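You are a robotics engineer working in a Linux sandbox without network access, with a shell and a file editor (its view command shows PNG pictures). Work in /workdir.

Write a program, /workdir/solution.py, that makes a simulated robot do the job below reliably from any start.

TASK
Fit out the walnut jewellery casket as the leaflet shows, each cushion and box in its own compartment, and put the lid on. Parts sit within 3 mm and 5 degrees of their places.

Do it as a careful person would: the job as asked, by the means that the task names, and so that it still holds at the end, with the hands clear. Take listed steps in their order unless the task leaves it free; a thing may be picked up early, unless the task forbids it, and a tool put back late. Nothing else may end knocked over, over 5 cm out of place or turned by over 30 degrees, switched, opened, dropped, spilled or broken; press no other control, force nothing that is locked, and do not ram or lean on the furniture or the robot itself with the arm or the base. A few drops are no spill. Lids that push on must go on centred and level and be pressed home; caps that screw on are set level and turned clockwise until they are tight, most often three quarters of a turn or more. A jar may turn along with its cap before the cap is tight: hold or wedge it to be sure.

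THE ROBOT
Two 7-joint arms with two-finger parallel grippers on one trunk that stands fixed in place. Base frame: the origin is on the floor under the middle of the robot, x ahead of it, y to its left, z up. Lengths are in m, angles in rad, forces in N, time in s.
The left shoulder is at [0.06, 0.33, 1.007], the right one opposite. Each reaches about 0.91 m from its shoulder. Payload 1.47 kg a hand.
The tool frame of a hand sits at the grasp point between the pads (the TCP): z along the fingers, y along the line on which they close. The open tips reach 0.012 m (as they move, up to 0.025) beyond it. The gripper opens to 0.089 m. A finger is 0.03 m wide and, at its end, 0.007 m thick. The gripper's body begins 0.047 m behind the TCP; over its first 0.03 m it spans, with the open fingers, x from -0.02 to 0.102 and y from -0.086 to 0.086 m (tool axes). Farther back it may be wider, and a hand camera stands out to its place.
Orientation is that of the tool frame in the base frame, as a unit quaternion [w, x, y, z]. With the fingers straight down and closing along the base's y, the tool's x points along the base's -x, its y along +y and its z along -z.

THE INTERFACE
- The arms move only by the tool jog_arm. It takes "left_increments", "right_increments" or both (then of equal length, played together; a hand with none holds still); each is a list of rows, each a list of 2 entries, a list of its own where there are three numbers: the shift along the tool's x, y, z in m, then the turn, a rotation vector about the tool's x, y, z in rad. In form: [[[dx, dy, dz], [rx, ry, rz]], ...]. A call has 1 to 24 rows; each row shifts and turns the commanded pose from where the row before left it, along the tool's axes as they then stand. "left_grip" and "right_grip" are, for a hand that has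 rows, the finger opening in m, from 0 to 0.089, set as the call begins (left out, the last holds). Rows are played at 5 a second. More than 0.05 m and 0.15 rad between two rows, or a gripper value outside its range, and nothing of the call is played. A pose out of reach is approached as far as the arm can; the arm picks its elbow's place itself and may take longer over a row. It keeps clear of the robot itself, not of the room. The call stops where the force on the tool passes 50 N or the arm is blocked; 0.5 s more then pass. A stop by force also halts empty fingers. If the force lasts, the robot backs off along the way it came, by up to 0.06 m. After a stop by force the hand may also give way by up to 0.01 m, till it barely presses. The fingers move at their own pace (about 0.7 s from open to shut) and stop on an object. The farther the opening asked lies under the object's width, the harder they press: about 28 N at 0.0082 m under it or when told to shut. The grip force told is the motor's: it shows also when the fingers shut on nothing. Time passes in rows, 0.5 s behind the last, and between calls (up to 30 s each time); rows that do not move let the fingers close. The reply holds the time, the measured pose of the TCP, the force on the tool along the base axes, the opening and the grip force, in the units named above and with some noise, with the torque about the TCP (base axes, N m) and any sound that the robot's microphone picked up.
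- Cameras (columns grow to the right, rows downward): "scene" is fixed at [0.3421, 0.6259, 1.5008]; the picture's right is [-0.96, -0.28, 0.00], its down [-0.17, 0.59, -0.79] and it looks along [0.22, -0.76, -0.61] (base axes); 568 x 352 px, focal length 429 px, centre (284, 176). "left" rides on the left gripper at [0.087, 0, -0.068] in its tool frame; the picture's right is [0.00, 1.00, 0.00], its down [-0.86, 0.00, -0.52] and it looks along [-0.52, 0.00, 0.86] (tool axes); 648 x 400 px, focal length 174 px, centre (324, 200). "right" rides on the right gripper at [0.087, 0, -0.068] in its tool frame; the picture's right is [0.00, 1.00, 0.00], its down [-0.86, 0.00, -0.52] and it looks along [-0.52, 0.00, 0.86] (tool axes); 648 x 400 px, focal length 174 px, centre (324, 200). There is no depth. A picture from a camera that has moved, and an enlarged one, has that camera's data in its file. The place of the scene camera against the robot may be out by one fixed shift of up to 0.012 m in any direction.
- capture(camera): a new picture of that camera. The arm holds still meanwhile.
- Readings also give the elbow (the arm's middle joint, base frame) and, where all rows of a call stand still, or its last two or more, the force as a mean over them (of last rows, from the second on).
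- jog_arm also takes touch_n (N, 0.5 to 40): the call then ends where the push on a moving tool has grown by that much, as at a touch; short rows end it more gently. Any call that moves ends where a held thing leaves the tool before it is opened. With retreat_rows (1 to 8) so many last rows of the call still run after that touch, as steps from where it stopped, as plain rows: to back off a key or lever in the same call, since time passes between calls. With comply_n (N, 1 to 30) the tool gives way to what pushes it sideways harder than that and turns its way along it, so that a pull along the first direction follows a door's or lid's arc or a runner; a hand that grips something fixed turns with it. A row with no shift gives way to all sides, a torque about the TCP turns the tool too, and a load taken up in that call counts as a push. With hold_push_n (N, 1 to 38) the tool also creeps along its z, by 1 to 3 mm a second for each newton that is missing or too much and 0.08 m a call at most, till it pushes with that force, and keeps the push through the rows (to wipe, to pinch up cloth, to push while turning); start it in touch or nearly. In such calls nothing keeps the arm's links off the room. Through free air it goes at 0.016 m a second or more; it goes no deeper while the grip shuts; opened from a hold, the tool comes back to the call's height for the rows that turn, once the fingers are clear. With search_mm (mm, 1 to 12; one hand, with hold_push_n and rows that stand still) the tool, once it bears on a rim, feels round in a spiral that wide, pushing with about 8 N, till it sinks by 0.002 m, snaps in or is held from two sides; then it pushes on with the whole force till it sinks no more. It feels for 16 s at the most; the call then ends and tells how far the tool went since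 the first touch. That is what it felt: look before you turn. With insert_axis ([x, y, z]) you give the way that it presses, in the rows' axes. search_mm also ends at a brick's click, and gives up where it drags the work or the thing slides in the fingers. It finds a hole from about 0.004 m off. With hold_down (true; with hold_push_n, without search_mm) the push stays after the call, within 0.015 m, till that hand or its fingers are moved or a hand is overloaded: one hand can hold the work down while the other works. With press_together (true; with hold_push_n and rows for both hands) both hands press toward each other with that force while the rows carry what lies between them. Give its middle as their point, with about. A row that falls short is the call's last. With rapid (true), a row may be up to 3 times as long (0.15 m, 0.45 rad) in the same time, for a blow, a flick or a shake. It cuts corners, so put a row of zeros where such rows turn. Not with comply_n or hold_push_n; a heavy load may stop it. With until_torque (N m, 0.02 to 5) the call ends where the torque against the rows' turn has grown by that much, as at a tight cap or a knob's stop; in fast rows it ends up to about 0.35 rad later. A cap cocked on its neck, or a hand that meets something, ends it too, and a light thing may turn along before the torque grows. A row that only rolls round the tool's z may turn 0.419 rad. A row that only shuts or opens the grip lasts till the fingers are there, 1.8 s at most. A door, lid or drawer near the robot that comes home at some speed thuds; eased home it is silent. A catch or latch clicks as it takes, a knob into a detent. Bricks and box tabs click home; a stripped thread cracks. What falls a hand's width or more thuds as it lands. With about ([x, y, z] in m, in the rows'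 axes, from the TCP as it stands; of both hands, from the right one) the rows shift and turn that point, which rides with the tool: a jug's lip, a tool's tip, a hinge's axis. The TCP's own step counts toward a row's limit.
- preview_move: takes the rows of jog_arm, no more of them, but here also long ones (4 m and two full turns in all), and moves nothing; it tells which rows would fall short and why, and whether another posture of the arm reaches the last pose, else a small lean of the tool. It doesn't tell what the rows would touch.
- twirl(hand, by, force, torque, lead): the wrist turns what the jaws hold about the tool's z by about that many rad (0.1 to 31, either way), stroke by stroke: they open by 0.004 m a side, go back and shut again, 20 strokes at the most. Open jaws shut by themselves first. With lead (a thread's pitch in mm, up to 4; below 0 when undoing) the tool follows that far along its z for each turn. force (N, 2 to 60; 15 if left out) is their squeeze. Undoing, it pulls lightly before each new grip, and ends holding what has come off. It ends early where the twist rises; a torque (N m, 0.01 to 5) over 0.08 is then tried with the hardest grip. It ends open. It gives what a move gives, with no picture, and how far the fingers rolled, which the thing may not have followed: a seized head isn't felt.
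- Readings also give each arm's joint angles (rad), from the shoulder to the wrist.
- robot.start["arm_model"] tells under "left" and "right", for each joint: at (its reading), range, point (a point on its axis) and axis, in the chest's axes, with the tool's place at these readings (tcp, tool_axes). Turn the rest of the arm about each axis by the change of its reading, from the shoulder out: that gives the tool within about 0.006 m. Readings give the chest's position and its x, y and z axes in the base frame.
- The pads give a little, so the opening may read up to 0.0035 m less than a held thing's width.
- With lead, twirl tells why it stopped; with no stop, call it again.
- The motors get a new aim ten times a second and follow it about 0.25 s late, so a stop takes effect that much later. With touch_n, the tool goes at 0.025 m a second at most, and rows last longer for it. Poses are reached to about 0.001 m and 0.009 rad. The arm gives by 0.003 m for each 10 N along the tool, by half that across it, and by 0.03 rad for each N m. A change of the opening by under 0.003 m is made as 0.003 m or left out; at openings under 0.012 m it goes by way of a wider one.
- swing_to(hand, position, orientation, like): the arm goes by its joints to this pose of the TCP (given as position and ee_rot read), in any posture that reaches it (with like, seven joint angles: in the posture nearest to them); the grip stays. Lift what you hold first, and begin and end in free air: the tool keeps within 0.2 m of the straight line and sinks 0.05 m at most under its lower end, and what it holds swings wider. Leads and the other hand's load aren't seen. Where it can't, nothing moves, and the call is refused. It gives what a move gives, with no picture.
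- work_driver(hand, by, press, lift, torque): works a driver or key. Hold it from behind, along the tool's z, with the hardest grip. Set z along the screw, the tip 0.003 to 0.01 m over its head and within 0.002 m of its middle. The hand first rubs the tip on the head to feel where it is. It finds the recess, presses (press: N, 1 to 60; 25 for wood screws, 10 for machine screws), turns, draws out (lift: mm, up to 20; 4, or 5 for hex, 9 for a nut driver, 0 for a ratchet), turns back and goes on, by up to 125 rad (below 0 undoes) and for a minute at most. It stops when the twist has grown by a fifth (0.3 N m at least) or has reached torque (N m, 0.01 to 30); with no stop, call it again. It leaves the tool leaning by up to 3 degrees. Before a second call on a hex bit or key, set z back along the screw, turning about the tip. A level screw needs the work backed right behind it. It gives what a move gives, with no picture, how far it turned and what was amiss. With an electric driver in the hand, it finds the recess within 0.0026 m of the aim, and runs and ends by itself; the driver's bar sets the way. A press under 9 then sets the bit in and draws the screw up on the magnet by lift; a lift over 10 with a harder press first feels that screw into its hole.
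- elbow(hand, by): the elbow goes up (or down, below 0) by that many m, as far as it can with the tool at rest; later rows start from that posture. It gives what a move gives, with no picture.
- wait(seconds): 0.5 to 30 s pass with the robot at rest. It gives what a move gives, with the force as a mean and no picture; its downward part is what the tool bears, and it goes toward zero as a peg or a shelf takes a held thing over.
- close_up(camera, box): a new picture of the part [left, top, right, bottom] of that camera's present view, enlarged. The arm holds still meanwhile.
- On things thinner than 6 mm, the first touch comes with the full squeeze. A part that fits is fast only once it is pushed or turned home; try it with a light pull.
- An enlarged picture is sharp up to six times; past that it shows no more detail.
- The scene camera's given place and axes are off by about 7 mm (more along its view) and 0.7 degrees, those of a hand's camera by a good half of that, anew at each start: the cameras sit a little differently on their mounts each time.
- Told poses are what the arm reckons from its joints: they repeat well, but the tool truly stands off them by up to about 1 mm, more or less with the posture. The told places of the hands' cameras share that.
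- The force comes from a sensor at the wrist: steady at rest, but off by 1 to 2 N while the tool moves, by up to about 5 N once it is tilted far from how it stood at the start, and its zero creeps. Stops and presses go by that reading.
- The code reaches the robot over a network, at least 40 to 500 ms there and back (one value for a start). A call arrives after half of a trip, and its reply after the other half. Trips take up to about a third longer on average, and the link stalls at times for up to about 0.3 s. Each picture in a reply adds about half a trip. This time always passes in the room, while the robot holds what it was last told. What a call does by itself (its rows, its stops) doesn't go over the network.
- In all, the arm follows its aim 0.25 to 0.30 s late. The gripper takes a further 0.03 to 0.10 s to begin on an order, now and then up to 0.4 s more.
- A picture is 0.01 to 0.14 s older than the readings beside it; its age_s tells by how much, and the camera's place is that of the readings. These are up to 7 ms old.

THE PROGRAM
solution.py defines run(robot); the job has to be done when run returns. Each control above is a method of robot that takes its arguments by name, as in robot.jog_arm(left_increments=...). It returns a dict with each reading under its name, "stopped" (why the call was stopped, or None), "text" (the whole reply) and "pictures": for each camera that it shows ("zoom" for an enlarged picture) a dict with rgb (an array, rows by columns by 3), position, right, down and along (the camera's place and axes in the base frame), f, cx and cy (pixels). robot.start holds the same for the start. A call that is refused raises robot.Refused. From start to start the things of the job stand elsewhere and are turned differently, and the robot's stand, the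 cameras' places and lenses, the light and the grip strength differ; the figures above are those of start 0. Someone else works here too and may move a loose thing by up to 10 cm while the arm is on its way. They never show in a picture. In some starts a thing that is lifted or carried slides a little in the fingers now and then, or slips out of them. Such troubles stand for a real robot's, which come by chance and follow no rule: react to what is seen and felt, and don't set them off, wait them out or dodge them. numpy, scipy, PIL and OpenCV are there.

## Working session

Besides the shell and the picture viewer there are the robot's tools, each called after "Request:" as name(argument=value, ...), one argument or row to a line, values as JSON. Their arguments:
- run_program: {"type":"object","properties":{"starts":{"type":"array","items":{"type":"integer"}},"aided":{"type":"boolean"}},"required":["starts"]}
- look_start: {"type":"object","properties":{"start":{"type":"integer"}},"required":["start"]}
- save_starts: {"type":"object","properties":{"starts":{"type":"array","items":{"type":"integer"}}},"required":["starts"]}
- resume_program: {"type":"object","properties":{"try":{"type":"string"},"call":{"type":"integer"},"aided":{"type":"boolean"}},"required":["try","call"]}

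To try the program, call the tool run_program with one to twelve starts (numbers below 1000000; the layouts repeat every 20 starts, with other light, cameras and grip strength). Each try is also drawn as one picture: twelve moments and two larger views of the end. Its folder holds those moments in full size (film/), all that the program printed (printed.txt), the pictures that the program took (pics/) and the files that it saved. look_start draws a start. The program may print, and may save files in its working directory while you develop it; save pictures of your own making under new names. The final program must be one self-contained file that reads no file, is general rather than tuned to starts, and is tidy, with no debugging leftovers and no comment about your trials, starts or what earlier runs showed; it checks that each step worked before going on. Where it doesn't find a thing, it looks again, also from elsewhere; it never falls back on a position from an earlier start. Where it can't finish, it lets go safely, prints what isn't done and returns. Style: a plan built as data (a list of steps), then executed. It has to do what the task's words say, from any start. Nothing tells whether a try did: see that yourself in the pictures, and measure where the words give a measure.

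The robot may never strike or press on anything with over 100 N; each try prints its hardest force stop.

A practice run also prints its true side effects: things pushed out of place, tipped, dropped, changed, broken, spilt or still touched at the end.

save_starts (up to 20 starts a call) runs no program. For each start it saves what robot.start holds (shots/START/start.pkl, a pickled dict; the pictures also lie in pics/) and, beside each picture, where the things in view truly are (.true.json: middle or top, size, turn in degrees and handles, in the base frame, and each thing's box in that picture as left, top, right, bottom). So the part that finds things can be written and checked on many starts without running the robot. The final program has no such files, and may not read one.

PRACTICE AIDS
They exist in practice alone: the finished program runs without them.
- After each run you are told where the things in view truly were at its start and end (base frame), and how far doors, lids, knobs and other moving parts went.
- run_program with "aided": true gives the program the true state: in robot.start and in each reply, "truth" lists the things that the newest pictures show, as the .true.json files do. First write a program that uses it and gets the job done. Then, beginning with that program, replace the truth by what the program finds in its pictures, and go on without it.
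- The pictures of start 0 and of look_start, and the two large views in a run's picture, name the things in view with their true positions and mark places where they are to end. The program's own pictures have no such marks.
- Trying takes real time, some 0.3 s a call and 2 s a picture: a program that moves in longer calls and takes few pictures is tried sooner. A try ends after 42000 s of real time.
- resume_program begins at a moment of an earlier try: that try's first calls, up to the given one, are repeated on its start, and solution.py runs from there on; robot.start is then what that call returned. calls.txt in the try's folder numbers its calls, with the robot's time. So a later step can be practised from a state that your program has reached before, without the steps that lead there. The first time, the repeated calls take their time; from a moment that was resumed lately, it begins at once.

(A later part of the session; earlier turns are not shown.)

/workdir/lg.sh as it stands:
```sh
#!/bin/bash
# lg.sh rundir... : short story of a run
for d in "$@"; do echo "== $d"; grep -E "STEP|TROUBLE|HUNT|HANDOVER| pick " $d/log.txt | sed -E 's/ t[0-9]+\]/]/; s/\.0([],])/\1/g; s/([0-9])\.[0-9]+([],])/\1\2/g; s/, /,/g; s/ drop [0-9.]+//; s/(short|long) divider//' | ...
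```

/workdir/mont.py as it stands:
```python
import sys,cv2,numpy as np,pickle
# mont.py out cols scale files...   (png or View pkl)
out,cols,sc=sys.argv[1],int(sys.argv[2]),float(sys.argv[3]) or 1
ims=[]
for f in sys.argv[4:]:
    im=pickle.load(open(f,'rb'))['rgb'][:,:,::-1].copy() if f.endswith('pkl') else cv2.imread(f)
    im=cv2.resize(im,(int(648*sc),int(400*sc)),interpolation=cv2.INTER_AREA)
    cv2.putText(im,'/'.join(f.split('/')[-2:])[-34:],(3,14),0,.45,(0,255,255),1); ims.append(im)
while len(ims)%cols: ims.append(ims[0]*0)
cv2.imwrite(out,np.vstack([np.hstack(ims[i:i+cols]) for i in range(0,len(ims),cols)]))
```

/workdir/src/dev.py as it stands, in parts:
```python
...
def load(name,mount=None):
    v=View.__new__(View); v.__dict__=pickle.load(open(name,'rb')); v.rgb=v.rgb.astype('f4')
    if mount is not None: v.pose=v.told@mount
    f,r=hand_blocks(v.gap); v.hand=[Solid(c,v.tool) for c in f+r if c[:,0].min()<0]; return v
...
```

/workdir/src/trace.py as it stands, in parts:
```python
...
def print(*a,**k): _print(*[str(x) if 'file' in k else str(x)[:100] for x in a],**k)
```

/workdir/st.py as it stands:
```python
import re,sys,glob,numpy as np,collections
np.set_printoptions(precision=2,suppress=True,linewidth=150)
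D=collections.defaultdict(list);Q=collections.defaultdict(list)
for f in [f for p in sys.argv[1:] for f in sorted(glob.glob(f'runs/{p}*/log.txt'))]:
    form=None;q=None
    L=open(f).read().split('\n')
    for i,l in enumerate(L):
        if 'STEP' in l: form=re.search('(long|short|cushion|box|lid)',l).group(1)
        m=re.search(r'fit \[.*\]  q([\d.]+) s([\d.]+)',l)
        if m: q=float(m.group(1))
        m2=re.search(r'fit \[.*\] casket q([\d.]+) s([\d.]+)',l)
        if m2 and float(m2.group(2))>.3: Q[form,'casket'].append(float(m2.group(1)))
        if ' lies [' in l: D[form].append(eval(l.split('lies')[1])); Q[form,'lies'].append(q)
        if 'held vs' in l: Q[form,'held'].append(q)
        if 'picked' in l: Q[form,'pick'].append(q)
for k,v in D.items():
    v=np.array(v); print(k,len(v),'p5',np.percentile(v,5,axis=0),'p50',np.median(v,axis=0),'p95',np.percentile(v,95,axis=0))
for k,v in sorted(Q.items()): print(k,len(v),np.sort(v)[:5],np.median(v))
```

Request:
run_program(
  starts=[204,205,207,209,210,211,212,213,214,216],
)

```text
start 204: the program ran to its end; ended at 837 s after 439 calls; force stops 0; side effects: none; picture: runs/025_start204/film.png
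truly, at the start (base frame, m): long divider middle [0.743, -0.179, 0.843], turned -84.0 degrees; short divider middle [0.687, -0.15, 0.843], turned -84.0 degrees; short divider middle [0.633, -0.155, 0.843], turned -84.0 degrees; short divider middle [0.578, -0.161, 0.843], turned -84.0 degrees; ring cushion middle [0.589, -0.266, 0.843], turned -84.0 degrees; ring cushion middle [0.708, -0.353, 0.843], turned -15.0 degrees; ring cushion middle [0.542, -0.058, 0.843], turned 74.0 degrees; ring cushion middle [0.633, -0.355, 0.843], turned 83.0 degrees; enamel earring box middle [0.507, 0.333, 0.843], turned -95.0 degrees; enamel earring box middle [0.525, 0.251, 0.843], turned 6.0 degrees; enamel earring box middle [0.517, 0.184, 0.843], turned -93.0 degrees; glazed casket lid middle [0.636, 0.322, 0.846], turned -84.0 degrees; walnut jewellery casket middle [0.651, 0.068, 0.85], turned -84.0 degrees; casket work board middle [0.63, 0.035, 0.827], turned -84.0 degrees; roller drawer middle [0.675, -0.269, 0.694], slid to 0.0 (shut 0.0, open 0.24)
truly, at the end (base frame, m): long divider middle [0.652, 0.068, 0.849], turned -84.0 degrees; short divider middle [0.657, 0.018, 0.849], turned -174.0 degrees; short divider middle [0.647, 0.117, 0.849], turned -174.0 degrees; short divider middle [0.652, 0.068, 0.849], turned -174.0 degrees; ring cushion middle [0.613, 0.139, 0.849], turned -85.0 degrees; ring cushion middle [0.675, 0.146, 0.849], turned -84.0 degrees; ring cushion middle [0.628, -0.01, 0.849], turned 95.0 degrees; ring cushion middle [0.69, -0.003, 0.849], turned 96.0 degrees; enamel earring box middle [0.681, 0.095, 0.849], turned 96.0 degrees; enamel earring box middle [0.686, 0.046, 0.849], turned -84.0 degrees; enamel earring box middle [0.619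, 0.089, 0.849], turned -84.0 degrees; glazed casket lid middle [0.652, 0.067, 0.884], turned -84.0 degrees
truly, parts that move: roller drawer slides from 0 (shut) to 240 (open) mm: 0 at the start, 0 to 0 on the way, 0 at the end; wide middle drawer slides from 0 (shut) to 240 (open) mm: 0 at the start, 0 to 0 on the way, 0 at the end; curling wand switch turns from 0 (shut) to 50 (open) degrees: -0 at the start, -0 to -0 on the way, -0 at the end
The casket is fitted out and its lid is on.

start 205: the program ran to its end; ended at 812 s after 436 calls; force stops 0; side effects: none; picture: runs/025_start205/film.png
truly, at the start (base frame, m): long divider middle [0.744, -0.211, 0.85], turned -95.0 degrees; short divider middle [0.696, -0.171, 0.85], turned -95.0 degrees; short divider middle [0.641, -0.166, 0.85], turned -95.0 degrees; short divider middle [0.586, -0.161, 0.85], turned -95.0 degrees; ring cushion middle [0.577, -0.266, 0.85], turned -95.0 degrees; ring cushion middle [0.679, -0.388, 0.848], turned 39.0 degrees; ring cushion middle [0.666, -0.274, 0.85], turned -95.0 degrees; ring cushion middle [0.594, -0.343, 0.85], turned -95.0 degrees; enamel earring box middle [0.62, 0.386, 0.85], turned 4.0 degrees; enamel earring box middle [0.597, 0.298, 0.85], turned 160.0 degrees; enamel earring box middle [0.585, 0.05, 0.85], turned 10.0 degrees; glazed casket lid middle [0.736, 0.302, 0.853], turned -95.0 degrees; rose face cloth middle [0.626, -0.595, 0.826], its own corners [[0.724, -0.74, 0.826], [0.77, -0.506, 0.826], [0.534, -0.456, 0.826], [0.487, -0.691, 0.826]], 100% lying open
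truly, at the end (base frame, m): long divider middle [0.702, 0.049, 0.856], turned -95.0 degrees; short divider middle [0.698, -0.001, 0.856], turned 175.0 degrees; short divider middle [0.707, 0.099, 0.856], turned 175.0 degrees; short divider middle [0.702, 0.05, 0.856], turned 175.0 degrees; ring cushion middle [0.74, 0.121, 0.856], turned -96.0 degrees; ring cushion middle [0.677, 0.127, 0.856], turned 85.0 degrees; ring cushion middle [0.726, -0.028, 0.856], turned -95.0 degrees; ring cushion middle [0.664, -0.022, 0.856], turned -95.0 degrees; enamel earring box middle [0.735, 0.072, 0.856], turned -96.0 degrees; enamel earring box middle [0.731, 0.021, 0.856], turned 85.0 degrees; enamel earring box middle [0.673, 0.076, 0.856], turned -95.0 degrees; glazed casket lid middle [0.703, 0.048, 0.891], turned -95.0 degrees; rose face cloth middle [0.626, -0.595, 0.826], its own corners [[0.724, -0.74, 0.826], [0.77, -0.506, 0.826], [0.534, -0.456, 0.826], [0.487, -0.691, 0.826]], 100% lying open
truly, parts that move: wide middle drawer slides from 0 (shut) to 240 (open) mm: 0 at the start, 0 to 0 on the way, 0 at the end; hair dryer switch turns from 0 (shut) to 50 (open) degrees: -0 at the start, -0 to -0 on the way, -0 at the end; curling wand switch turns from 0 (shut) to 50 (open) degrees: -0 at the start, -0 to -0 on the way, -0 at the end; roller drawer slides from 0 (shut) to 240 (open) mm: 0 at the start, 0 to 0 on the way, 0 at the end
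The casket is fitted out and its lid is on.

start 207: the program ran to its end; ended at 885 s after 475 calls; force stops 0; side effects: none; picture: runs/025_start207/film.png
truly, at the start (base frame, m): long divider middle [0.688, -0.098, 0.838], turned -86.0 degrees; short divider middle [0.634, -0.067, 0.838], turned -86.0 degrees; short divider middle [0.579, -0.071, 0.838], turned -86.0 degrees; short divider middle [0.524, -0.075, 0.838], turned -86.0 degrees; ring cushion middle [0.532, -0.18, 0.838], turned -86.0 degrees; ring cushion middle [0.603, -0.25, 0.838], turned -120.0 degrees; ring cushion middle [0.708, -0.257, 0.838], turned 57.0 degrees; ring cushion middle [0.519, -0.277, 0.838], turned 33.0 degrees; enamel earring box middle [0.475, 0.433, 0.838], turned 4.0 degrees; enamel earring box middle [0.482, 0.338, 0.838], turned 4.0 degrees; enamel earring box middle [0.489, 0.243, 0.838], turned 4.0 degrees; glazed casket lid middle [0.595, 0.407, 0.841], turned -86.0 degrees; walnut jewellery casket middle [0.603, 0.151, 0.845], turned -86.0 degrees; casket work board middle [0.582, 0.12, 0.821], turned -86.0 degrees; wide middle drawer middle [0.579, 0.315, 0.707], slid to 0.0 (shut 0.0, open 0.24); roller drawer middle [0.618, -0.186, 0.689], slid to 0.0 (shut 0.0, open 0.24)
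truly, at the end (base frame, m): long divider middle [0.604, 0.151, 0.844], turned -86.0 degrees; short divider middle [0.601, 0.202, 0.844], turned 4.0 degrees; short divider middle [0.605, 0.152, 0.844], turned -176.0 degrees; short divider middle [0.608, 0.101, 0.844], turned -176.0 degrees; ring cushion middle [0.629, 0.228, 0.844], turned -86.0 degrees; ring cushion middle [0.567, 0.225, 0.844], turned -86.0 degrees; ring cushion middle [0.64, 0.079, 0.844], turned 94.0 degrees; ring cushion middle [0.578, 0.074, 0.844], turned 94.0 degrees; enamel earring box middle [0.634, 0.179, 0.844], turned -86.0 degrees; enamel earring box middle [0.637, 0.13, 0.844], turned -86.0 degrees; enamel earring box middle [0.571, 0.174, 0.844], turned -86.0 degrees; glazed casket lid middle [0.605, 0.152, 0.879], turned -86.0 degrees; rose face cloth middle [0.635, -0.496, 0.814], its own corners [[0.755, -0.623, 0.814], [0.763, -0.384, 0.814], [0.521, -0.374, 0.814], [0.514, -0.613, 0.814]], 100% lying open; walnut jewellery casket middle [0.603, 0.151, 0.845], turned -86.0 degrees
truly, parts that move: wide middle drawer slides from 0 (shut) to 240 (open) mm: 0 at the start, 0 to 0 on the way, 0 at the end; roller drawer slides from 0 (shut) to 240 (open) mm: 0 at the start, 0 to 0 on the way, 0 at the end; curling wand switch turns from 0 (shut) to 50 (open) degrees: -0 at the start, -0 to -0 on the way, -0 at the end; cream drawer slides from 0 (shut) to 240 (open) mm: 0 at the start, 0 to 0 on the way, 0 at the end
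The casket is fitted out and its lid is on.

start 209: the program ran to its end; ended at 900 s after 459 calls; force stops 0; side effects: none; picture: runs/025_start209/film.png
truly, at the start (base frame, m): long divider middle [0.646, -0.28, 0.85], turned -96.0 degrees; short divider middle [0.597, -0.24, 0.85], turned -96.0 degrees; short divider middle [0.543, -0.234, 0.85], turned -96.0 degrees; short divider middle [0.488, -0.228, 0.85], turned -96.0 degrees; ring cushion middle [0.477, -0.333, 0.85], turned -96.0 degrees; ring cushion middle [0.544, -0.428, 0.85], turned -50.0 degrees; ring cushion middle [0.674, -0.435, 0.845], turned 143.0 degrees; ring cushion middle [0.47, -0.404, 0.85], turned -96.0 degrees; enamel earring box middle [0.529, 0.28, 0.85], turned -6.0 degrees; enamel earring box middle [0.528, 0.37, 0.848], turned 62.0 degrees; enamel earring box middle [0.516, 0.156, 0.85], turned 38.0 degrees; glazed casket lid middle [0.643, 0.233, 0.853], turned -96.0 degrees; walnut jewellery casket middle [0.606, -0.019, 0.857], turned -96.0 degrees; casket work board middle [0.579, -0.047, 0.833], turned -96.0 degrees
truly, at the end (base frame, m): long divider middle [0.607, -0.02, 0.856], turned -96.0 degrees; short divider middle [0.602, -0.07, 0.856], turned 174.0 degrees; short divider middle [0.612, 0.03, 0.856], turned 174.0 degrees; short divider middle [0.607, -0.019, 0.856], turned 174.0 degrees; ring cushion middle [0.583, 0.058, 0.856], turned -96.0 degrees; ring cushion middle [0.645, 0.051, 0.856], turned -96.0 degrees; ring cushion middle [0.567, -0.092, 0.856], turned -96.0 degrees; ring cushion middle [0.63, -0.098, 0.856], turned -96.0 degrees; enamel earring box middle [0.641, 0.002, 0.856], turned -96.0 degrees; enamel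 earring box middle [0.635, -0.048, 0.856], turned -96.0 degrees; enamel earring box middle [0.579, 0.008, 0.856], turned -96.0 degrees; glazed casket lid middle [0.607, -0.02, 0.891], turned -96.0 degrees; rose face cloth middle [0.523, -0.663, 0.826], its own corners [[0.619, -0.808, 0.826], [0.669, -0.575, 0.826], [0.432, -0.523, 0.826], [0.383, -0.756, 0.826]], 100% lying open; roller drawer middle [0.561, -0.354, 0.701], slid to 0.0 (shut 0.0, open 0.24)
truly, parts that move: roller drawer slides from 0 (shut) to 240 (open) mm: 0 at the start, 0 to 0 on the way, 0 at the end; wide middle drawer slides from 0 (shut) to 240 (open) mm: 0 at the start, 0 to 0 on the way, 0 at the end; curling wand switch turns from 0 (shut) to 50 (open) degrees: -0 at the start, -0 to -0 on the way, -0 at the end
The casket is fitted out and its lid is on.

start 210: the program ran to its end; ended at 706 s after 444 calls; force stops 0; side effects: none; picture: runs/025_start210/film.png
truly, at the start (base frame, m): long divider middle [0.754, -0.19, 0.842], turned -96.0 degrees; short divider middle [0.706, -0.15, 0.842], turned -96.0 degrees; short divider middle [0.651, -0.145, 0.842], turned -96.0 degrees; short divider middle [0.596, -0.139, 0.842], turned -96.0 degrees; ring cushion middle [0.586, -0.244, 0.841], turned -96.0 degrees; ring cushion middle [0.674, -0.341, 0.841], turned 69.0 degrees; ring cushion middle [0.676, -0.262, 0.841], turned -96.0 degrees; ring cushion middle [0.579, -0.315, 0.841], turned -96.0 degrees; enamel earring box middle [0.639, 0.448, 0.842], turned 16.0 degrees; enamel earring box middle [0.618, 0.264, 0.842], turned -58.0 degrees; enamel earring box middle [0.618, 0.18, 0.842], turned -6.0 degrees; glazed casket lid middle [0.751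, 0.323, 0.845], turned -96.0 degrees
truly, at the end (base frame, m): long divider middle [0.715, 0.071, 0.848], turned -96.0 degrees; short divider middle [0.715, 0.071, 0.848], turned 174.0 degrees; short divider middle [0.721, 0.121, 0.848], turned 174.0 degrees; short divider middle [0.71, 0.02, 0.848], turned 174.0 degrees; ring cushion middle [0.753, 0.142, 0.847], turned -96.0 degrees; ring cushion middle [0.691, 0.148, 0.847], turned 84.0 degrees; ring cushion middle [0.738, -0.007, 0.847], turned -96.0 degrees; ring cushion middle [0.676, -0.001, 0.847], turned -95.0 degrees; enamel earring box middle [0.748, 0.091, 0.848], turned 84.0 degrees; enamel earring box middle [0.744, 0.042, 0.848], turned -96.0 degrees; enamel earring box middle [0.686, 0.098, 0.848], turned -96.0 degrees; glazed casket lid middle [0.715, 0.07, 0.883], turned -96.0 degrees; rose face cloth middle [0.632, -0.573, 0.818], its own corners [[0.728, -0.719, 0.818], [0.777, -0.485, 0.818], [0.541, -0.433, 0.818], [0.492, -0.667, 0.818]], 100% lying open
truly, parts that move: wide middle drawer slides from 0 (shut) to 240 (open) mm: 0 at the start, 0 to 0 on the way, 0 at the end; curling wand switch turns from 0 (shut) to 50 (open) degrees: -0 at the start, -0 to -0 on the way, -0 at the end; roller drawer slides from 0 (shut) to 240 (open) mm: 0 at the start, 0 to 0 on the way, 0 at the end
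The casket is fitted out and its lid is on.

start 211: the program ran to its end; ended at 741 s after 442 calls; force stops 0; side effects: none; picture: runs/025_start211/film.png
truly, at the start (base frame, m): long divider middle [0.71, -0.347, 0.856], turned -94.0 degrees; short divider middle [0.661, -0.308, 0.856], turned -94.0 degrees; short divider middle [0.606, -0.304, 0.856], turned -94.0 degrees; short divider middle [0.551, -0.3, 0.856], turned -94.0 degrees; ring cushion middle [0.543, -0.404, 0.856], turned -94.0 degrees; ring cushion middle [0.61, -0.498, 0.856], turned -72.0 degrees; ring cushion middle [0.633, -0.411, 0.856], turned -94.0 degrees; ring cushion middle [0.538, -0.476, 0.856], turned -94.0 degrees; enamel earring box middle [0.576, 0.301, 0.853], turned -36.0 degrees; enamel earring box middle [0.555, 0.094, 0.856], turned 173.0 degrees; enamel earring box middle [0.565, 0.02, 0.856], turned -4.0 degrees; glazed casket lid middle [0.694, 0.166, 0.859], turned -94.0 degrees; walnut jewellery casket middle [0.664, -0.088, 0.863], turned -94.0 degrees; casket work board middle [0.638, -0.116, 0.839], turned -94.0 degrees; wide middle drawer middle [0.665, 0.078, 0.725], slid to 0.0 (shut 0.0, open 0.24)
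truly, at the end (base frame, m): long divider middle [0.665, -0.088, 0.862], turned -95.0 degrees; short divider middle [0.661, -0.138, 0.862], turned 176.0 degrees; short divider middle [0.669, -0.037, 0.862], turned 176.0 degrees; short divider middle [0.664, -0.087, 0.862], turned 175.0 degrees; ring cushion middle [0.64, -0.011, 0.862], turned -94.0 degrees; ring cushion middle [0.701, -0.015, 0.862], turned -95.0 degrees; ring cushion middle [0.628, -0.16, 0.862], turned -94.0 degrees; ring cushion middle [0.69, -0.165, 0.862], turned -94.0 degrees; enamel earring box middle [0.698, -0.065, 0.862], turned -95.0 degrees; enamel earring box middle [0.694, -0.116, 0.862], turned -94.0 degrees; enamel earring box middle [0.636, -0.06, 0.862], turned 85.0 degrees; glazed casket lid middle [0.665, -0.088, 0.897], turned -94.0 degrees
truly, parts that move: wide middle drawer slides from 0 (shut) to 240 (open) mm: 0 at the start, 0 to 0 on the way, 0 at the end; roller drawer slides from 0 (shut) to 240 (open) mm: 0 at the start, 0 to 0 on the way, 0 at the end; curling wand switch turns from 0 (shut) to 50 (open) degrees: -0 at the start, -0 to -0 on the way, -0 at the end; clip drawer slides from 0 (shut) to 240 (open) mm: 0 at the start, 0 to 0 on the way, 0 at the end
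white box, back, second from the left: the white box is not where it was
The casket is fitted out and its lid is on.

start 212: the program ran to its end; ended at 841 s after 493 calls; force stops 0; side effects: none; picture: runs/025_start212/film.png
truly, at the start (base frame, m): long divider middle [0.76, -0.186, 0.853], turned -91.0 degrees; short divider middle [0.708, -0.15, 0.853], turned -91.0 degrees; short divider middle [0.653, -0.149, 0.853], turned -91.0 degrees; short divider middle [0.598, -0.147, 0.853], turned -91.0 degrees; ring cushion middle [0.596, -0.252, 0.852], turned -91.0 degrees; ring cushion middle [0.668, -0.368, 0.85], turned 24.0 degrees; ring cushion middle [0.686, -0.254, 0.852], turned -91.0 degrees; ring cushion middle [0.594, -0.324, 0.852], turned -91.0 degrees; enamel earring box middle [0.592, 0.412, 0.853], turned -61.0 degrees; enamel earring box middle [0.597, 0.268, 0.853], turned -1.0 degrees; enamel earring box middle [0.595, 0.173, 0.853], turned -1.0 degrees; glazed casket lid middle [0.716, 0.325, 0.856], turned -91.0 degrees; walnut jewellery casket middle [0.699, 0.07, 0.86], turned -91.0 degrees; casket work board middle [0.675, 0.041, 0.836], turned -91.0 degrees
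truly, at the end (base frame, m): long divider middle [0.7, 0.071, 0.859], turned -91.0 degrees; short divider middle [0.7, 0.021, 0.859], turned 179.0 degrees; short divider middle [0.701, 0.121, 0.859], turned 179.0 degrees; short divider middle [0.7, 0.07, 0.859], turned 179.0 degrees; ring cushion middle [0.67, 0.146, 0.858], turned -91.0 degrees; ring cushion middle [0.733, 0.146, 0.858], turned 89.0 degrees; ring cushion middle [0.729, -0.005, 0.858], turned -91.0 degrees; ring cushion middle [0.667, -0.004, 0.858], turned -91.0 degrees; enamel earring box middle [0.732, 0.094, 0.859], turned -91.0 degrees; enamel earring box middle [0.731, 0.044, 0.859], turned -91.0 degrees; enamel earring box middle [0.669, 0.097, 0.859], turned -92.0 degrees; glazed casket lid middle [0.7, 0.071, 0.894], turned -91.0 degrees; rose face cloth middle [0.668, -0.577, 0.829], its own corners [[0.775, -0.715, 0.829], [0.806, -0.478, 0.829], [0.566, -0.445, 0.829], [0.536, -0.682, 0.829]], 100% lying open
truly, parts that move: wide middle drawer slides from 0 (shut) to 240 (open) mm: 0 at the start, 0 to 0 on the way, 0 at the end; hair dryer switch turns from 0 (shut) to 50 (open) degrees: -0 at the start, -0 to -0 on the way, -0 at the end; curling wand switch turns from 0 (shut) to 50 (open) degrees: -0 at the start, -0 to -0 on the way, -0 at the end; roller drawer slides from 0 (shut) to 240 (open) mm: 0 at the start, 0 to 0 on the way, 0 at the end
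long divider, lengthwise: the right arm was stopped: stopped in row 14 (right hand): the held thing 
The casket is fitted out and its lid is on.

start 213: the program ran to its end; ended at 778 s after 448 calls; force stops 0; side effects: none; picture: runs/025_start213/film.png
truly, at the start (base frame, m): long divider middle [0.686, -0.092, 0.843], turned -88.0 degrees; short divider middle [0.632, -0.059, 0.843], turned -88.0 degrees; short divider middle [0.577, -0.062, 0.843], turned -88.0 degrees; short divider middle [0.522, -0.064, 0.843], turned -88.0 degrees; ring cushion middle [0.516, -0.2, 0.843], turned 96.0 degrees; ring cushion middle [0.6, -0.246, 0.843], turned 20.0 degrees; ring cushion middle [0.698, -0.274, 0.841], turned -40.0 degrees; ring cushion middle [0.525, -0.262, 0.843], turned 96.0 degrees; enamel earring box middle [0.478, 0.429, 0.843], turned -15.0 degrees; enamel earring box middle [0.486, 0.514, 0.843], turned 0.0 degrees; enamel earring box middle [0.494, 0.054, 0.843], turned -169.0 degrees; glazed casket lid middle [0.61, 0.415, 0.846], turned -88.0 degrees; walnut jewellery casket middle [0.609, 0.16, 0.85], turned -88.0 degrees; casket work board middle [0.586, 0.129, 0.827], turned -88.0 degrees; rose face cloth middle [0.618, -0.489, 0.819], its own corners [[0.734, -0.619, 0.819], [0.75, -0.381, 0.819], [0.509, -0.363, 0.819], [0.493, -0.601, 0.819]], 100% lying open; wide middle drawer middle [0.591, 0.324, 0.713], slid to 0.0 (shut 0.0, open 0.24)
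truly, at the end (base frame, m): long divider middle [0.611, 0.16, 0.849], turned -88.0 degrees; short divider middle [0.611, 0.16, 0.849], turned 2.0 degrees; short divider middle [0.609, 0.209, 0.849], turned 3.0 degrees; short divider middle [0.613, 0.109, 0.849], turned -177.0 degrees; ring cushion middle [0.638, 0.236, 0.849], turned 92.0 degrees; ring cushion middle [0.576, 0.233, 0.849], turned 92.0 degrees; ring cushion middle [0.645, 0.086, 0.849], turned -87.0 degrees; ring cushion middle [0.582, 0.083, 0.849], turned 92.0 degrees; enamel earring box middle [0.641, 0.186, 0.849], turned -88.0 degrees; enamel earring box middle [0.643, 0.135, 0.849], turned -88.0 degrees; enamel earring box middle [0.578, 0.183, 0.849], turned 92.0 degrees; glazed casket lid middle [0.61, 0.159, 0.884], turned -88.0 degrees; rose face cloth middle [0.618, -0.489, 0.819], its own corners [[0.734, -0.619, 0.819], [0.75, -0.381, 0.819], [0.509, -0.363, 0.819], [0.493, -0.601, 0.819]], 100% lying open; walnut jewellery casket middle [0.61, 0.159, 0.85], turned -88.0 degrees; casket work board middle [0.587, 0.129, 0.827], turned -88.0 degrees
truly, parts that move: wide middle drawer slides from 0 (shut) to 240 (open) mm: 0 at the start, 0 to 0 on the way, 0 at the end; roller drawer slides from 0 (shut) to 240 (open) mm: 0 at the start, 0 to 0 on the way, 0 at the end; curling wand switch turns from 0 (shut) to 50 (open) degrees: -0 at the start, -0 to -0 on the way, -0 at the end
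The casket is fitted out and its lid is on.

start 214: the program ran to its end; ended at 851 s after 433 calls; force stops 0; side effects: none; picture: runs/025_start214/film.png
truly, at the start (base frame, m): long divider middle [0.679, -0.194, 0.855], turned -95.0 degrees; short divider middle [0.63, -0.155, 0.855], turned -95.0 degrees; short divider middle [0.576, -0.15, 0.855], turned -95.0 degrees; short divider middle [0.521, -0.146, 0.855], turned -95.0 degrees; ring cushion middle [0.577, -0.359, 0.855], turned -7.0 degrees; ring cushion middle [0.667, -0.377, 0.853], turned 126.0 degrees; ring cushion middle [0.602, -0.258, 0.855], turned -95.0 degrees; ring cushion middle [0.516, -0.37, 0.851], turned 175.0 degrees; enamel earring box middle [0.548, 0.407, 0.856], turned 166.0 degrees; enamel earring box middle [0.588, 0.246, 0.856], turned -105.0 degrees; enamel earring box middle [0.536, 0.174, 0.856], turned -5.0 degrees; glazed casket lid middle [0.686, 0.401, 0.858], turned -100.0 degrees; walnut jewellery casket middle [0.634, 0.066, 0.862], turned -95.0 degrees; casket work board middle [0.608, 0.038, 0.839], turned -95.0 degrees
truly, at the end (base frame, m): long divider middle [0.635, 0.066, 0.861], turned -95.0 degrees; short divider middle [0.635, 0.066, 0.861], turned 175.0 degrees; short divider middle [0.64, 0.116, 0.861], turned 175.0 degrees; short divider middle [0.631, 0.016, 0.861], turned 175.0 degrees; ring cushion middle [0.609, 0.143, 0.861], turned -95.0 degrees; ring cushion middle [0.672, 0.138, 0.861], turned 85.0 degrees; ring cushion middle [0.66, -0.011, 0.861], turned -95.0 degrees; ring cushion middle [0.598, -0.007, 0.861], turned -95.0 degrees; enamel earring box middle [0.669, 0.088, 0.862], turned 85.0 degrees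; enamel earring box middle [0.664, 0.038, 0.862], turned 85.0 degrees; enamel earring box middle [0.605, 0.094, 0.862], turned -95.0 degrees; glazed casket lid middle [0.635, 0.065, 0.896], turned -95.0 degrees; rose face cloth middle [0.564, -0.579, 0.831], its own corners [[0.664, -0.723, 0.831], [0.708, -0.488, 0.831], [0.471, -0.441, 0.831], [0.427, -0.676, 0.831]], 100% lying open
truly, parts that move: wide middle drawer slides from 0 (shut) to 240 (open) mm: 0 at the start, 0 to 0 on the way, 0 at the end; hair dryer switch turns from 0 (shut) to 50 (open) degrees: -0 at the start, -0 to -0 on the way, -0 at the end; curling wand switch turns from 0 (shut) to 50 (open) degrees: -0 at the start, -0 to -0 on the way, -0 at the end; roller drawer slides from 0 (shut) to 240 (open) mm: 0 at the start, 0 to 0 on the way, 0 at the end; cream drawer slides from 0 (shut) to 240 (open) mm: 0 at the start, 0 to 0 on the way, 0 at the end
The casket is fitted out and its lid is on.

start 216: the program ran to its end; ended at 774 s after 430 calls; force stops 0; side effects: none; picture: runs/025_start216/film.png
truly, at the start (base frame, m): long divider middle [0.654, -0.207, 0.855], turned -96.0 degrees; short divider middle [0.606, -0.167, 0.855], turned -96.0 degrees; short divider middle [0.551, -0.161, 0.855], turned -96.0 degrees; short divider middle [0.497, -0.155, 0.855], turned -96.0 degrees; ring cushion middle [0.486, -0.26, 0.855], turned -96.0 degrees; ring cushion middle [0.63, -0.364, 0.855], turned -54.0 degrees; ring cushion middle [0.575, -0.269, 0.855], turned -96.0 degrees; ring cushion middle [0.486, -0.351, 0.855], turned 115.0 degrees; enamel earring box middle [0.541, 0.378, 0.855], turned -100.0 degrees; enamel earring box middle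 [0.531, 0.281, 0.855], turned -42.0 degrees; enamel earring box middle [0.496, -0.039, 0.855], turned -7.0 degrees; glazed casket lid middle [0.652, 0.306, 0.858], turned -96.0 degrees; walnut jewellery casket middle [0.615, 0.053, 0.862], turned -96.0 degrees; casket work board middle [0.588, 0.026, 0.839], turned -96.0 degrees
truly, at the end (base frame, m): long divider middle [0.616, 0.054, 0.861], turned -96.0 degrees; short divider middle [0.611, 0.004, 0.861], turned 174.0 degrees; short divider middle [0.622, 0.103, 0.861], turned 174.0 degrees; short divider middle [0.616, 0.054, 0.861], turned 174.0 degrees; ring cushion middle [0.593, 0.132, 0.861], turned -96.0 degrees; ring cushion middle [0.654, 0.125, 0.861], turned -95.0 degrees; ring cushion middle [0.577, -0.019, 0.861], turned -95.0 degrees; ring cushion middle [0.639, -0.024, 0.861], turned 85.0 degrees; enamel earring box middle [0.65, 0.075, 0.861], turned -96.0 degrees; enamel earring box middle [0.644, 0.026, 0.861], turned -96.0 degrees; enamel earring box middle [0.588, 0.081, 0.861], turned 84.0 degrees; glazed casket lid middle [0.616, 0.053, 0.896], turned -96.0 degrees; rose face cloth middle [0.531, -0.59, 0.831], its own corners [[0.627, -0.736, 0.831], [0.676, -0.502, 0.831], [0.441, -0.449, 0.831], [0.391, -0.683, 0.831]], 100% lying open
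truly, parts that move: wide middle drawer slides from 0 (shut) to 240 (open) mm: 0 at the start, 0 to 0 on the way, 0 at the end; hair dryer switch turns from 0 (shut) to 50 (open) degrees: -0 at the start, -0 to -0 on the way, -0 at the end; roller drawer slides from 0 (shut) to 240 (open) mm: 0 at the start, 0 to 0 on the way, 0 at the end; curling wand switch turns from 0 (shut) to 50 (open) degrees: -0 at the start, -0 to -0 on the way, -0 at the end
The casket is fitted out and its lid is on.
```

```bash
cd /workdir && ls runs/025_start212 | grep -vE '^(v|f|u|hunt)[0-9]' ; ls runs/025_start212/film; ./lg.sh runs/025_start212 | head -12; python st.py 025; df -h /workdir | tail -1
```

```text
calls.txt
film
film.png
log.txt
pics
printed.txt
solution.py
00_0s.png
01_43s.png
02_66s.png
03_107s.png
04_142s.png
05_213s.png
06_271s.png
07_377s.png
08_471s.png
09_647s.png
10_756s.png
11_841s.png
== runs/025_start212
[c56] STEP ,lengthwise
[c60]  pick [64,-255,1,0,0,90] right at [-33,0,44] head 0 lean 34 w 0.005 0.019
[c72] TROUBLE the right arm was stopped: stopped in row 14 (right hand): the held thing left the tool; the commanded pose is 
[c85]  HUNT 25  ([33,-139,48],'yaw',-90,'tilt',20)
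[c99]  HUNT 31  ([32,-139,49],'yaw',90,'tilt',20)
[c99]  pick [32,-133,34,15,-17,89] right at [-29,0,44] head 0 lean 27 w 0.005 0.019
[c125] STEP ,right slots
[c131]  pick [12,-220,1,0,0,90] right at [-27,0,42] head 0 lean 10 w 0.005 0.019
[c155] STEP ,middle slots
[c159]  pick [-98,-219,0,0,0,90] right at [-28,0,43] head 0 lean 20 w 0.005 0.019
[c195] STEP ,left slots
long 10 p5 [ 0.02 -0.95 -0.19 -0.87 -0.   -0.17] p50 [ 0.07 -0.3  -0.15 -0.47  0.13 -0.04] p95 [ 0.11  0.42  0.17 -0.17  0.24  0.08]
short 30 p5 [-0.02 -0.8  -0.12 -1.58 -0.06 -0.25] p50 [-0.01 -0.3  -0.02 -1.11  0.01 -0.01] p95 [0.02 0.44 0.15 0.11 0.08 0.29]
cushion 40 p5 [-0.65 -1.04 -0.43 -1.67 -0.58 -0.73] p50 [-0.14 -0.08  0.   -0.23  0.14 -0.01] p95 [0.54 0.84 0.28 2.1  0.52 0.7 ]
box 31 p5 [-1.16 -0.59 -0.67 -0.79 -0.42 -0.55] p50 [-0.12  0.15  0.05  1.    0.25  0.24] p95 [0.71 1.38 0.72 1.6  1.68 1.47]
lid 10 p5 [-0.19 -1.29 -0.16 -0.18  0.01 -0.18] p50 [ 0.28 -0.24  0.22 -0.1   0.08 -0.03] p95 [0.65 0.95 0.49 0.2  0.26 0.08]
('box', 'casket') 200 [0.77 0.78 0.8  0.8  0.83] 0.93
('box', 'held') 69 [0.53 0.58 0.59 0.62 0.65] 0.84
('box', 'lies') 31 [0.12 0.13 0.14 0.23 0.29] 0.73
('box', 'pick') 30 [0.77 0.79 0.8  0.83 0.86] 0.92
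('cushion', 'casket') 257 [0.67 0.68 0.69 0.71 0.73] 0.91
('cushion', 'held') 97 [0.65 0.65 0.65 0.66 0.66] 0.78
('cushion', 'lies') 40 [0.08 0.11 0.2  0.23 0.32] 0.78
('cushion', 'pick') 40 [0.86 0.87 0.89 0.9  0.92] 0.98
('lid', 'held') 31 [0.83 0.83 0.84 0.84 0.85] 0.91
('lid', 'lies') 10 [0.88 0.9  0.9  0.91 0.91] 0.91
('lid', 'pick') 10 [0.83 0.86 0.87 0.88 0.89] 0.895
('long', 'casket') 75 [0.73 0.74 0.75 0.78 0.78] 0.9
('long', 'held') 27 [0.62 0.68 0.68 0.68 0.68] 0.79
('long', 'lies') 10 [0.88 0.91 0.91 0.92 0.93] 0.935
('long', 'pick') 11 [0.65 0.71 0.75 0.77 0.8 ] 0.82
('short', 'casket') 208 [0.82 0.83 0.83 0.83 0.83] 0.89
('short', 'held') 74 [0.62 0.67 0.7  0.7  0.7 ] 0.8
('short', 'lies') 30 [0.85 0.9  0.94 0.95 0.95] 0.96
('short', 'pick') 30 [0.75 0.75 0.75 0.77 0.8 ] 1.0
/dev/vda        252G   14G   68G  18% /
```

View /workdir/runs/025_start212/film.png

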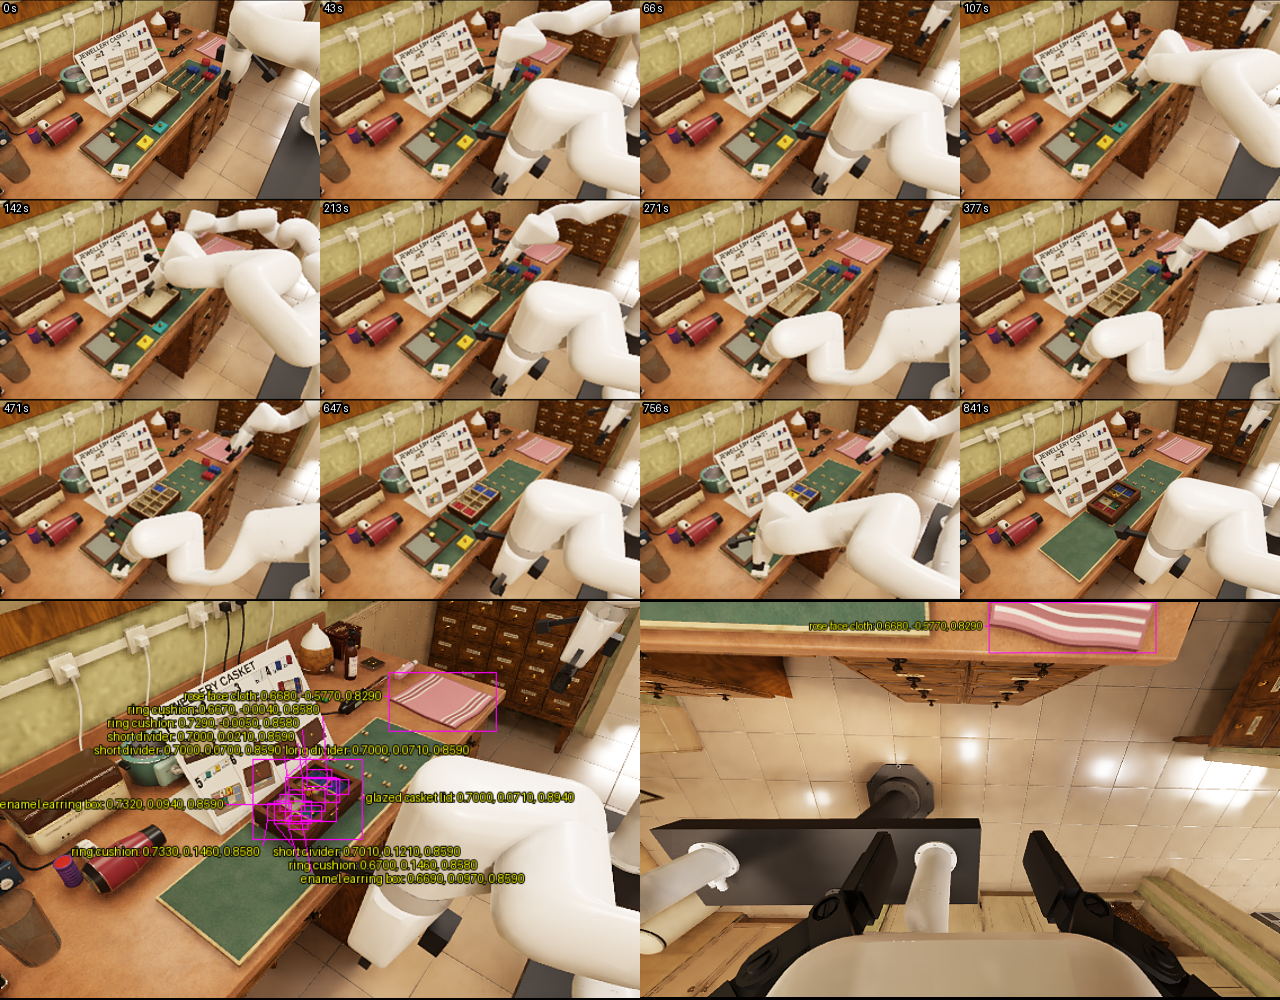

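```bash
cd /workdir && ls runs | head -60 | tr '\n' ' '; ls v | tr '\n' ' '; ls runs/001_start0/pics runs/002_start0/pics 2>/dev/null | head -40 | tr '\n' ' '; ls runs/025_start212/pics | grep png | tail -22 | tr '\n' ' '
```

```text
002_start1 003_start0 003_start27 004_start1 005_start1 006_start1 007_start1 008_start1 009_start0 009_start10 009_start13 009_start14 009_start17 009_start19 009_start2 009_start6 010_start3 011_start3 012_start1 012_start10 012_start14 012_start6 013_start104 013_start105 013_start107 013_start108 013_start109 013_start111 013_start112 013_start115 014_start111 015_start104 015_start105 015_start107 015_start109 015_start111 015_start112 016_start120 016_start121 016_start122 016_start123 016_start126 016_start128 017_start130 017_start133 017_start134 018_start130 018_start133 018_start134 019_start130 019_start140 019_start141 019_start142 020_start143 020_start144 020_start145 020_start146 021_start147 021_start148 021_start149 a.png b.png c.png d_0_left_mid.png d_0_left_outz.png d_0_right_outz.png d_10_left_mid.png d_10_left_outz.png d_10_right_outz.png d_13_left_mid.png d_13_left_outz.png d_13_right_outz.png d_14_left_mid.png d_14_left_outz.png d_14_right_outz.png d_17_left_mid.png d_17_left_outz.png d_17_right_outz.png d_19_left_mid.png d_19_left_outz.png d_19_right_outz.png d_2_left_mid.png d_2_left_outz.png d_2_right_outz.png d_6_left_mid.png d_6_left_outz.png d_6_right_outz.png fin.png h_012_start10_203.png h_013_start108_108.png h_015_start104_081.png h_015_start104_089.png h_015_start104_097.png h_015_start104_108.png h_015_start104_116.png h_015_start104_124.png h_015_start104_132.png h_015_start105_037.png h_015_start105_045.png h_015_start105_053.png h_015_start105_061.png h_015_start105_069.png h_015_start107_025.png h_015_start107_033.png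 h_015_start107_041.png h_015_start107_049.png h_015_start107_057.png h_015_start107_065.png h_015_start109_349.png h_015_start109_357.png h_015_start109_365.png h_015_start109_373.png h_015_start109_381.png h_015_start109_389.png h_015_start109_397.png h_015_start109_405.png h_015_start111_025.png h_015_start111_033.png h_015_start111_041.png h_015_start111_049.png h_015_start111_057.png h_015_start111_065.png h_016_start123_127.png h_016_start126_047.png h_016_start126_079.png scenes0.png scenes1.png t101.jpg t102.jpg t103.jpg 470_zoom.png 475_zoom.png 476_zoom.png 480_zoom.png 481_zoom.png 485_zoom.png 487_zoom.png 489_zoom.png 494_zoom.png 500_zoom.png 501_zoom.png 506_zoom.png 507_zoom.png 511_zoom.png 512_zoom.png 514_zoom.png 516_zoom.png 519_zoom.png 523_zoom.png 528_zoom.png 533_zoom.png 540_zoom.png 
```

```bash
cd /workdir && ls runs/002_start1/pics runs/003_start0/pics runs/003_start27/pics | grep -v json | tr '\n' ' '; ls runs/025_start212/pics | grep png | head -8 | tr '\n' ' '
```

```text
runs/002_start1/pics: 000_left.png 000_right.png 000_scene.png 001_zoom.png 002_zoom.png 003_zoom.png 007_right.png 009_right.png 010_zoom.png 011_zoom.png 014_right.png 015_zoom.png 017_right.png 018_zoom.png 021_right.png 022_zoom.png 024_left.png 025_zoom.png  runs/003_start0/pics: 000_left.png 000_right.png 000_scene.png 004_right.png 005_zoom.png 006_zoom.png 007_zoom.png  runs/003_start27/pics: 000_left.png 000_right.png 000_scene.png 003_left.png 004_zoom.png 005_zoom.png 007_zoom.png 000_left.png 000_right.png 000_scene.png 006_right.png 013_left.png 015_right.png 019_right.png 022_zoom.png 
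```

```bash
cd /workdir && python mont.py v/a.png 2 1 runs/003_start0/pics/005_zoom.png runs/003_start0/pics/006_zoom.png runs/003_start0/pics/007_zoom.png runs/025_start212/pics/506_zoom.png
```

```text
(no output)
```

View /workdir/v/a.png

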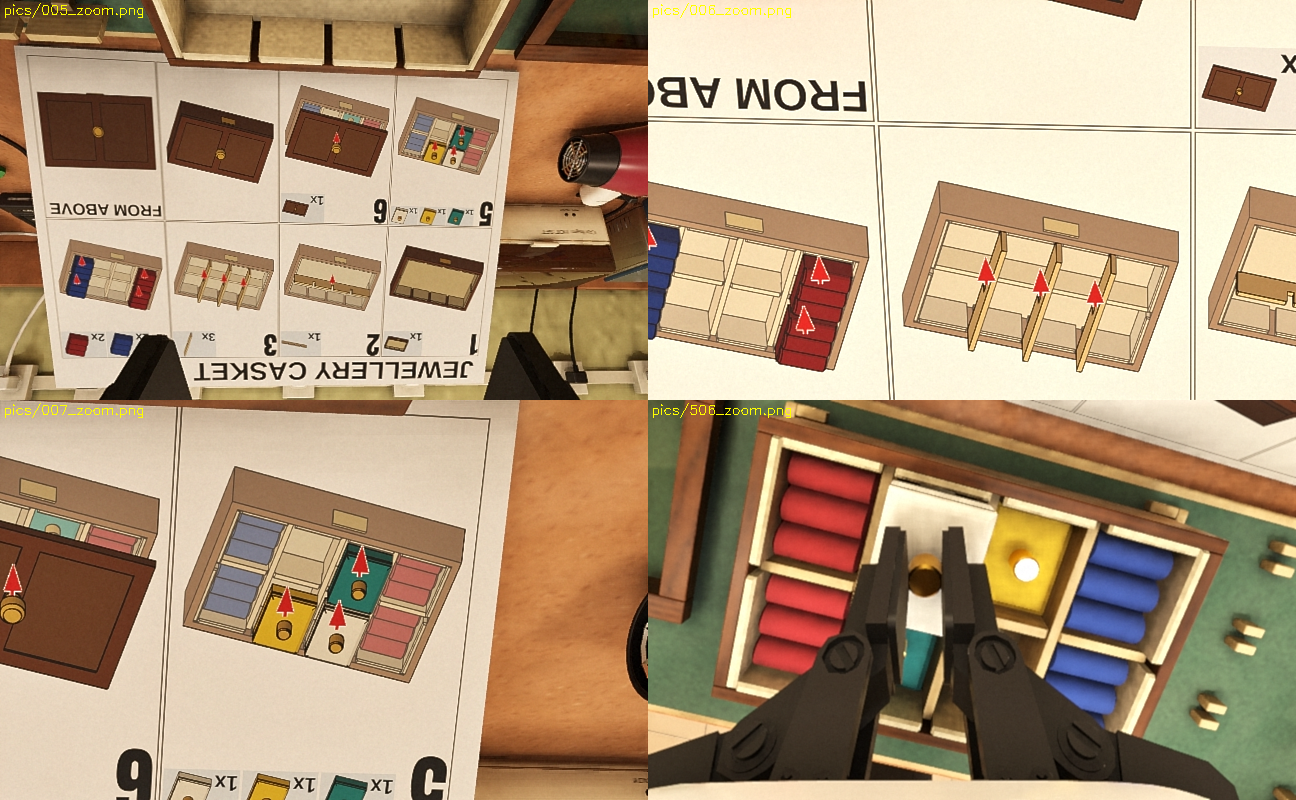

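```bash
cd /workdir && python - <<'P'
import cv2,glob,json,numpy as np
tiles=[]
for s in range(20):
    d=glob.glob(f'shots/{s}/pics/*scene*.true.json')
    if not d: continue
    t=json.load(open(d[0])); t=t if isinstance(t,list) else t.get('things',t)
    c=[x for x in t if 'jewellery casket' in x['name']]
    im=cv2.imread(d[0].replace('.true.json','.png'))
    if not c: print(s,'casket not listed'); continue
    box=[v for k,v in c[0].items() if 'box' in k][0]
    cx,cy=int((box[0]+box[2])/2),int((box[1]+box[3])/2)
    tile=cv2.resize(cv2.getRectSubPix(im,(130,120),(cx,cy)),None,fx=2,fy=2,interpolation=cv2.INTER_CUBIC)
    cv2.putText(tile,str(s),(4,16),0,.6,(0,255,255),2); tiles.append(tile)
while len(tiles)%5: tiles.append(tiles[0]*0)
cv2.imwrite('v/b.png',np.vstack([np.hstack(tiles[i:i+5]) for i in range(0,len(tiles),5)]))
P
```

```text
0 casket not listed
5 casket not listed
10 casket not listed
12 casket not listed
```

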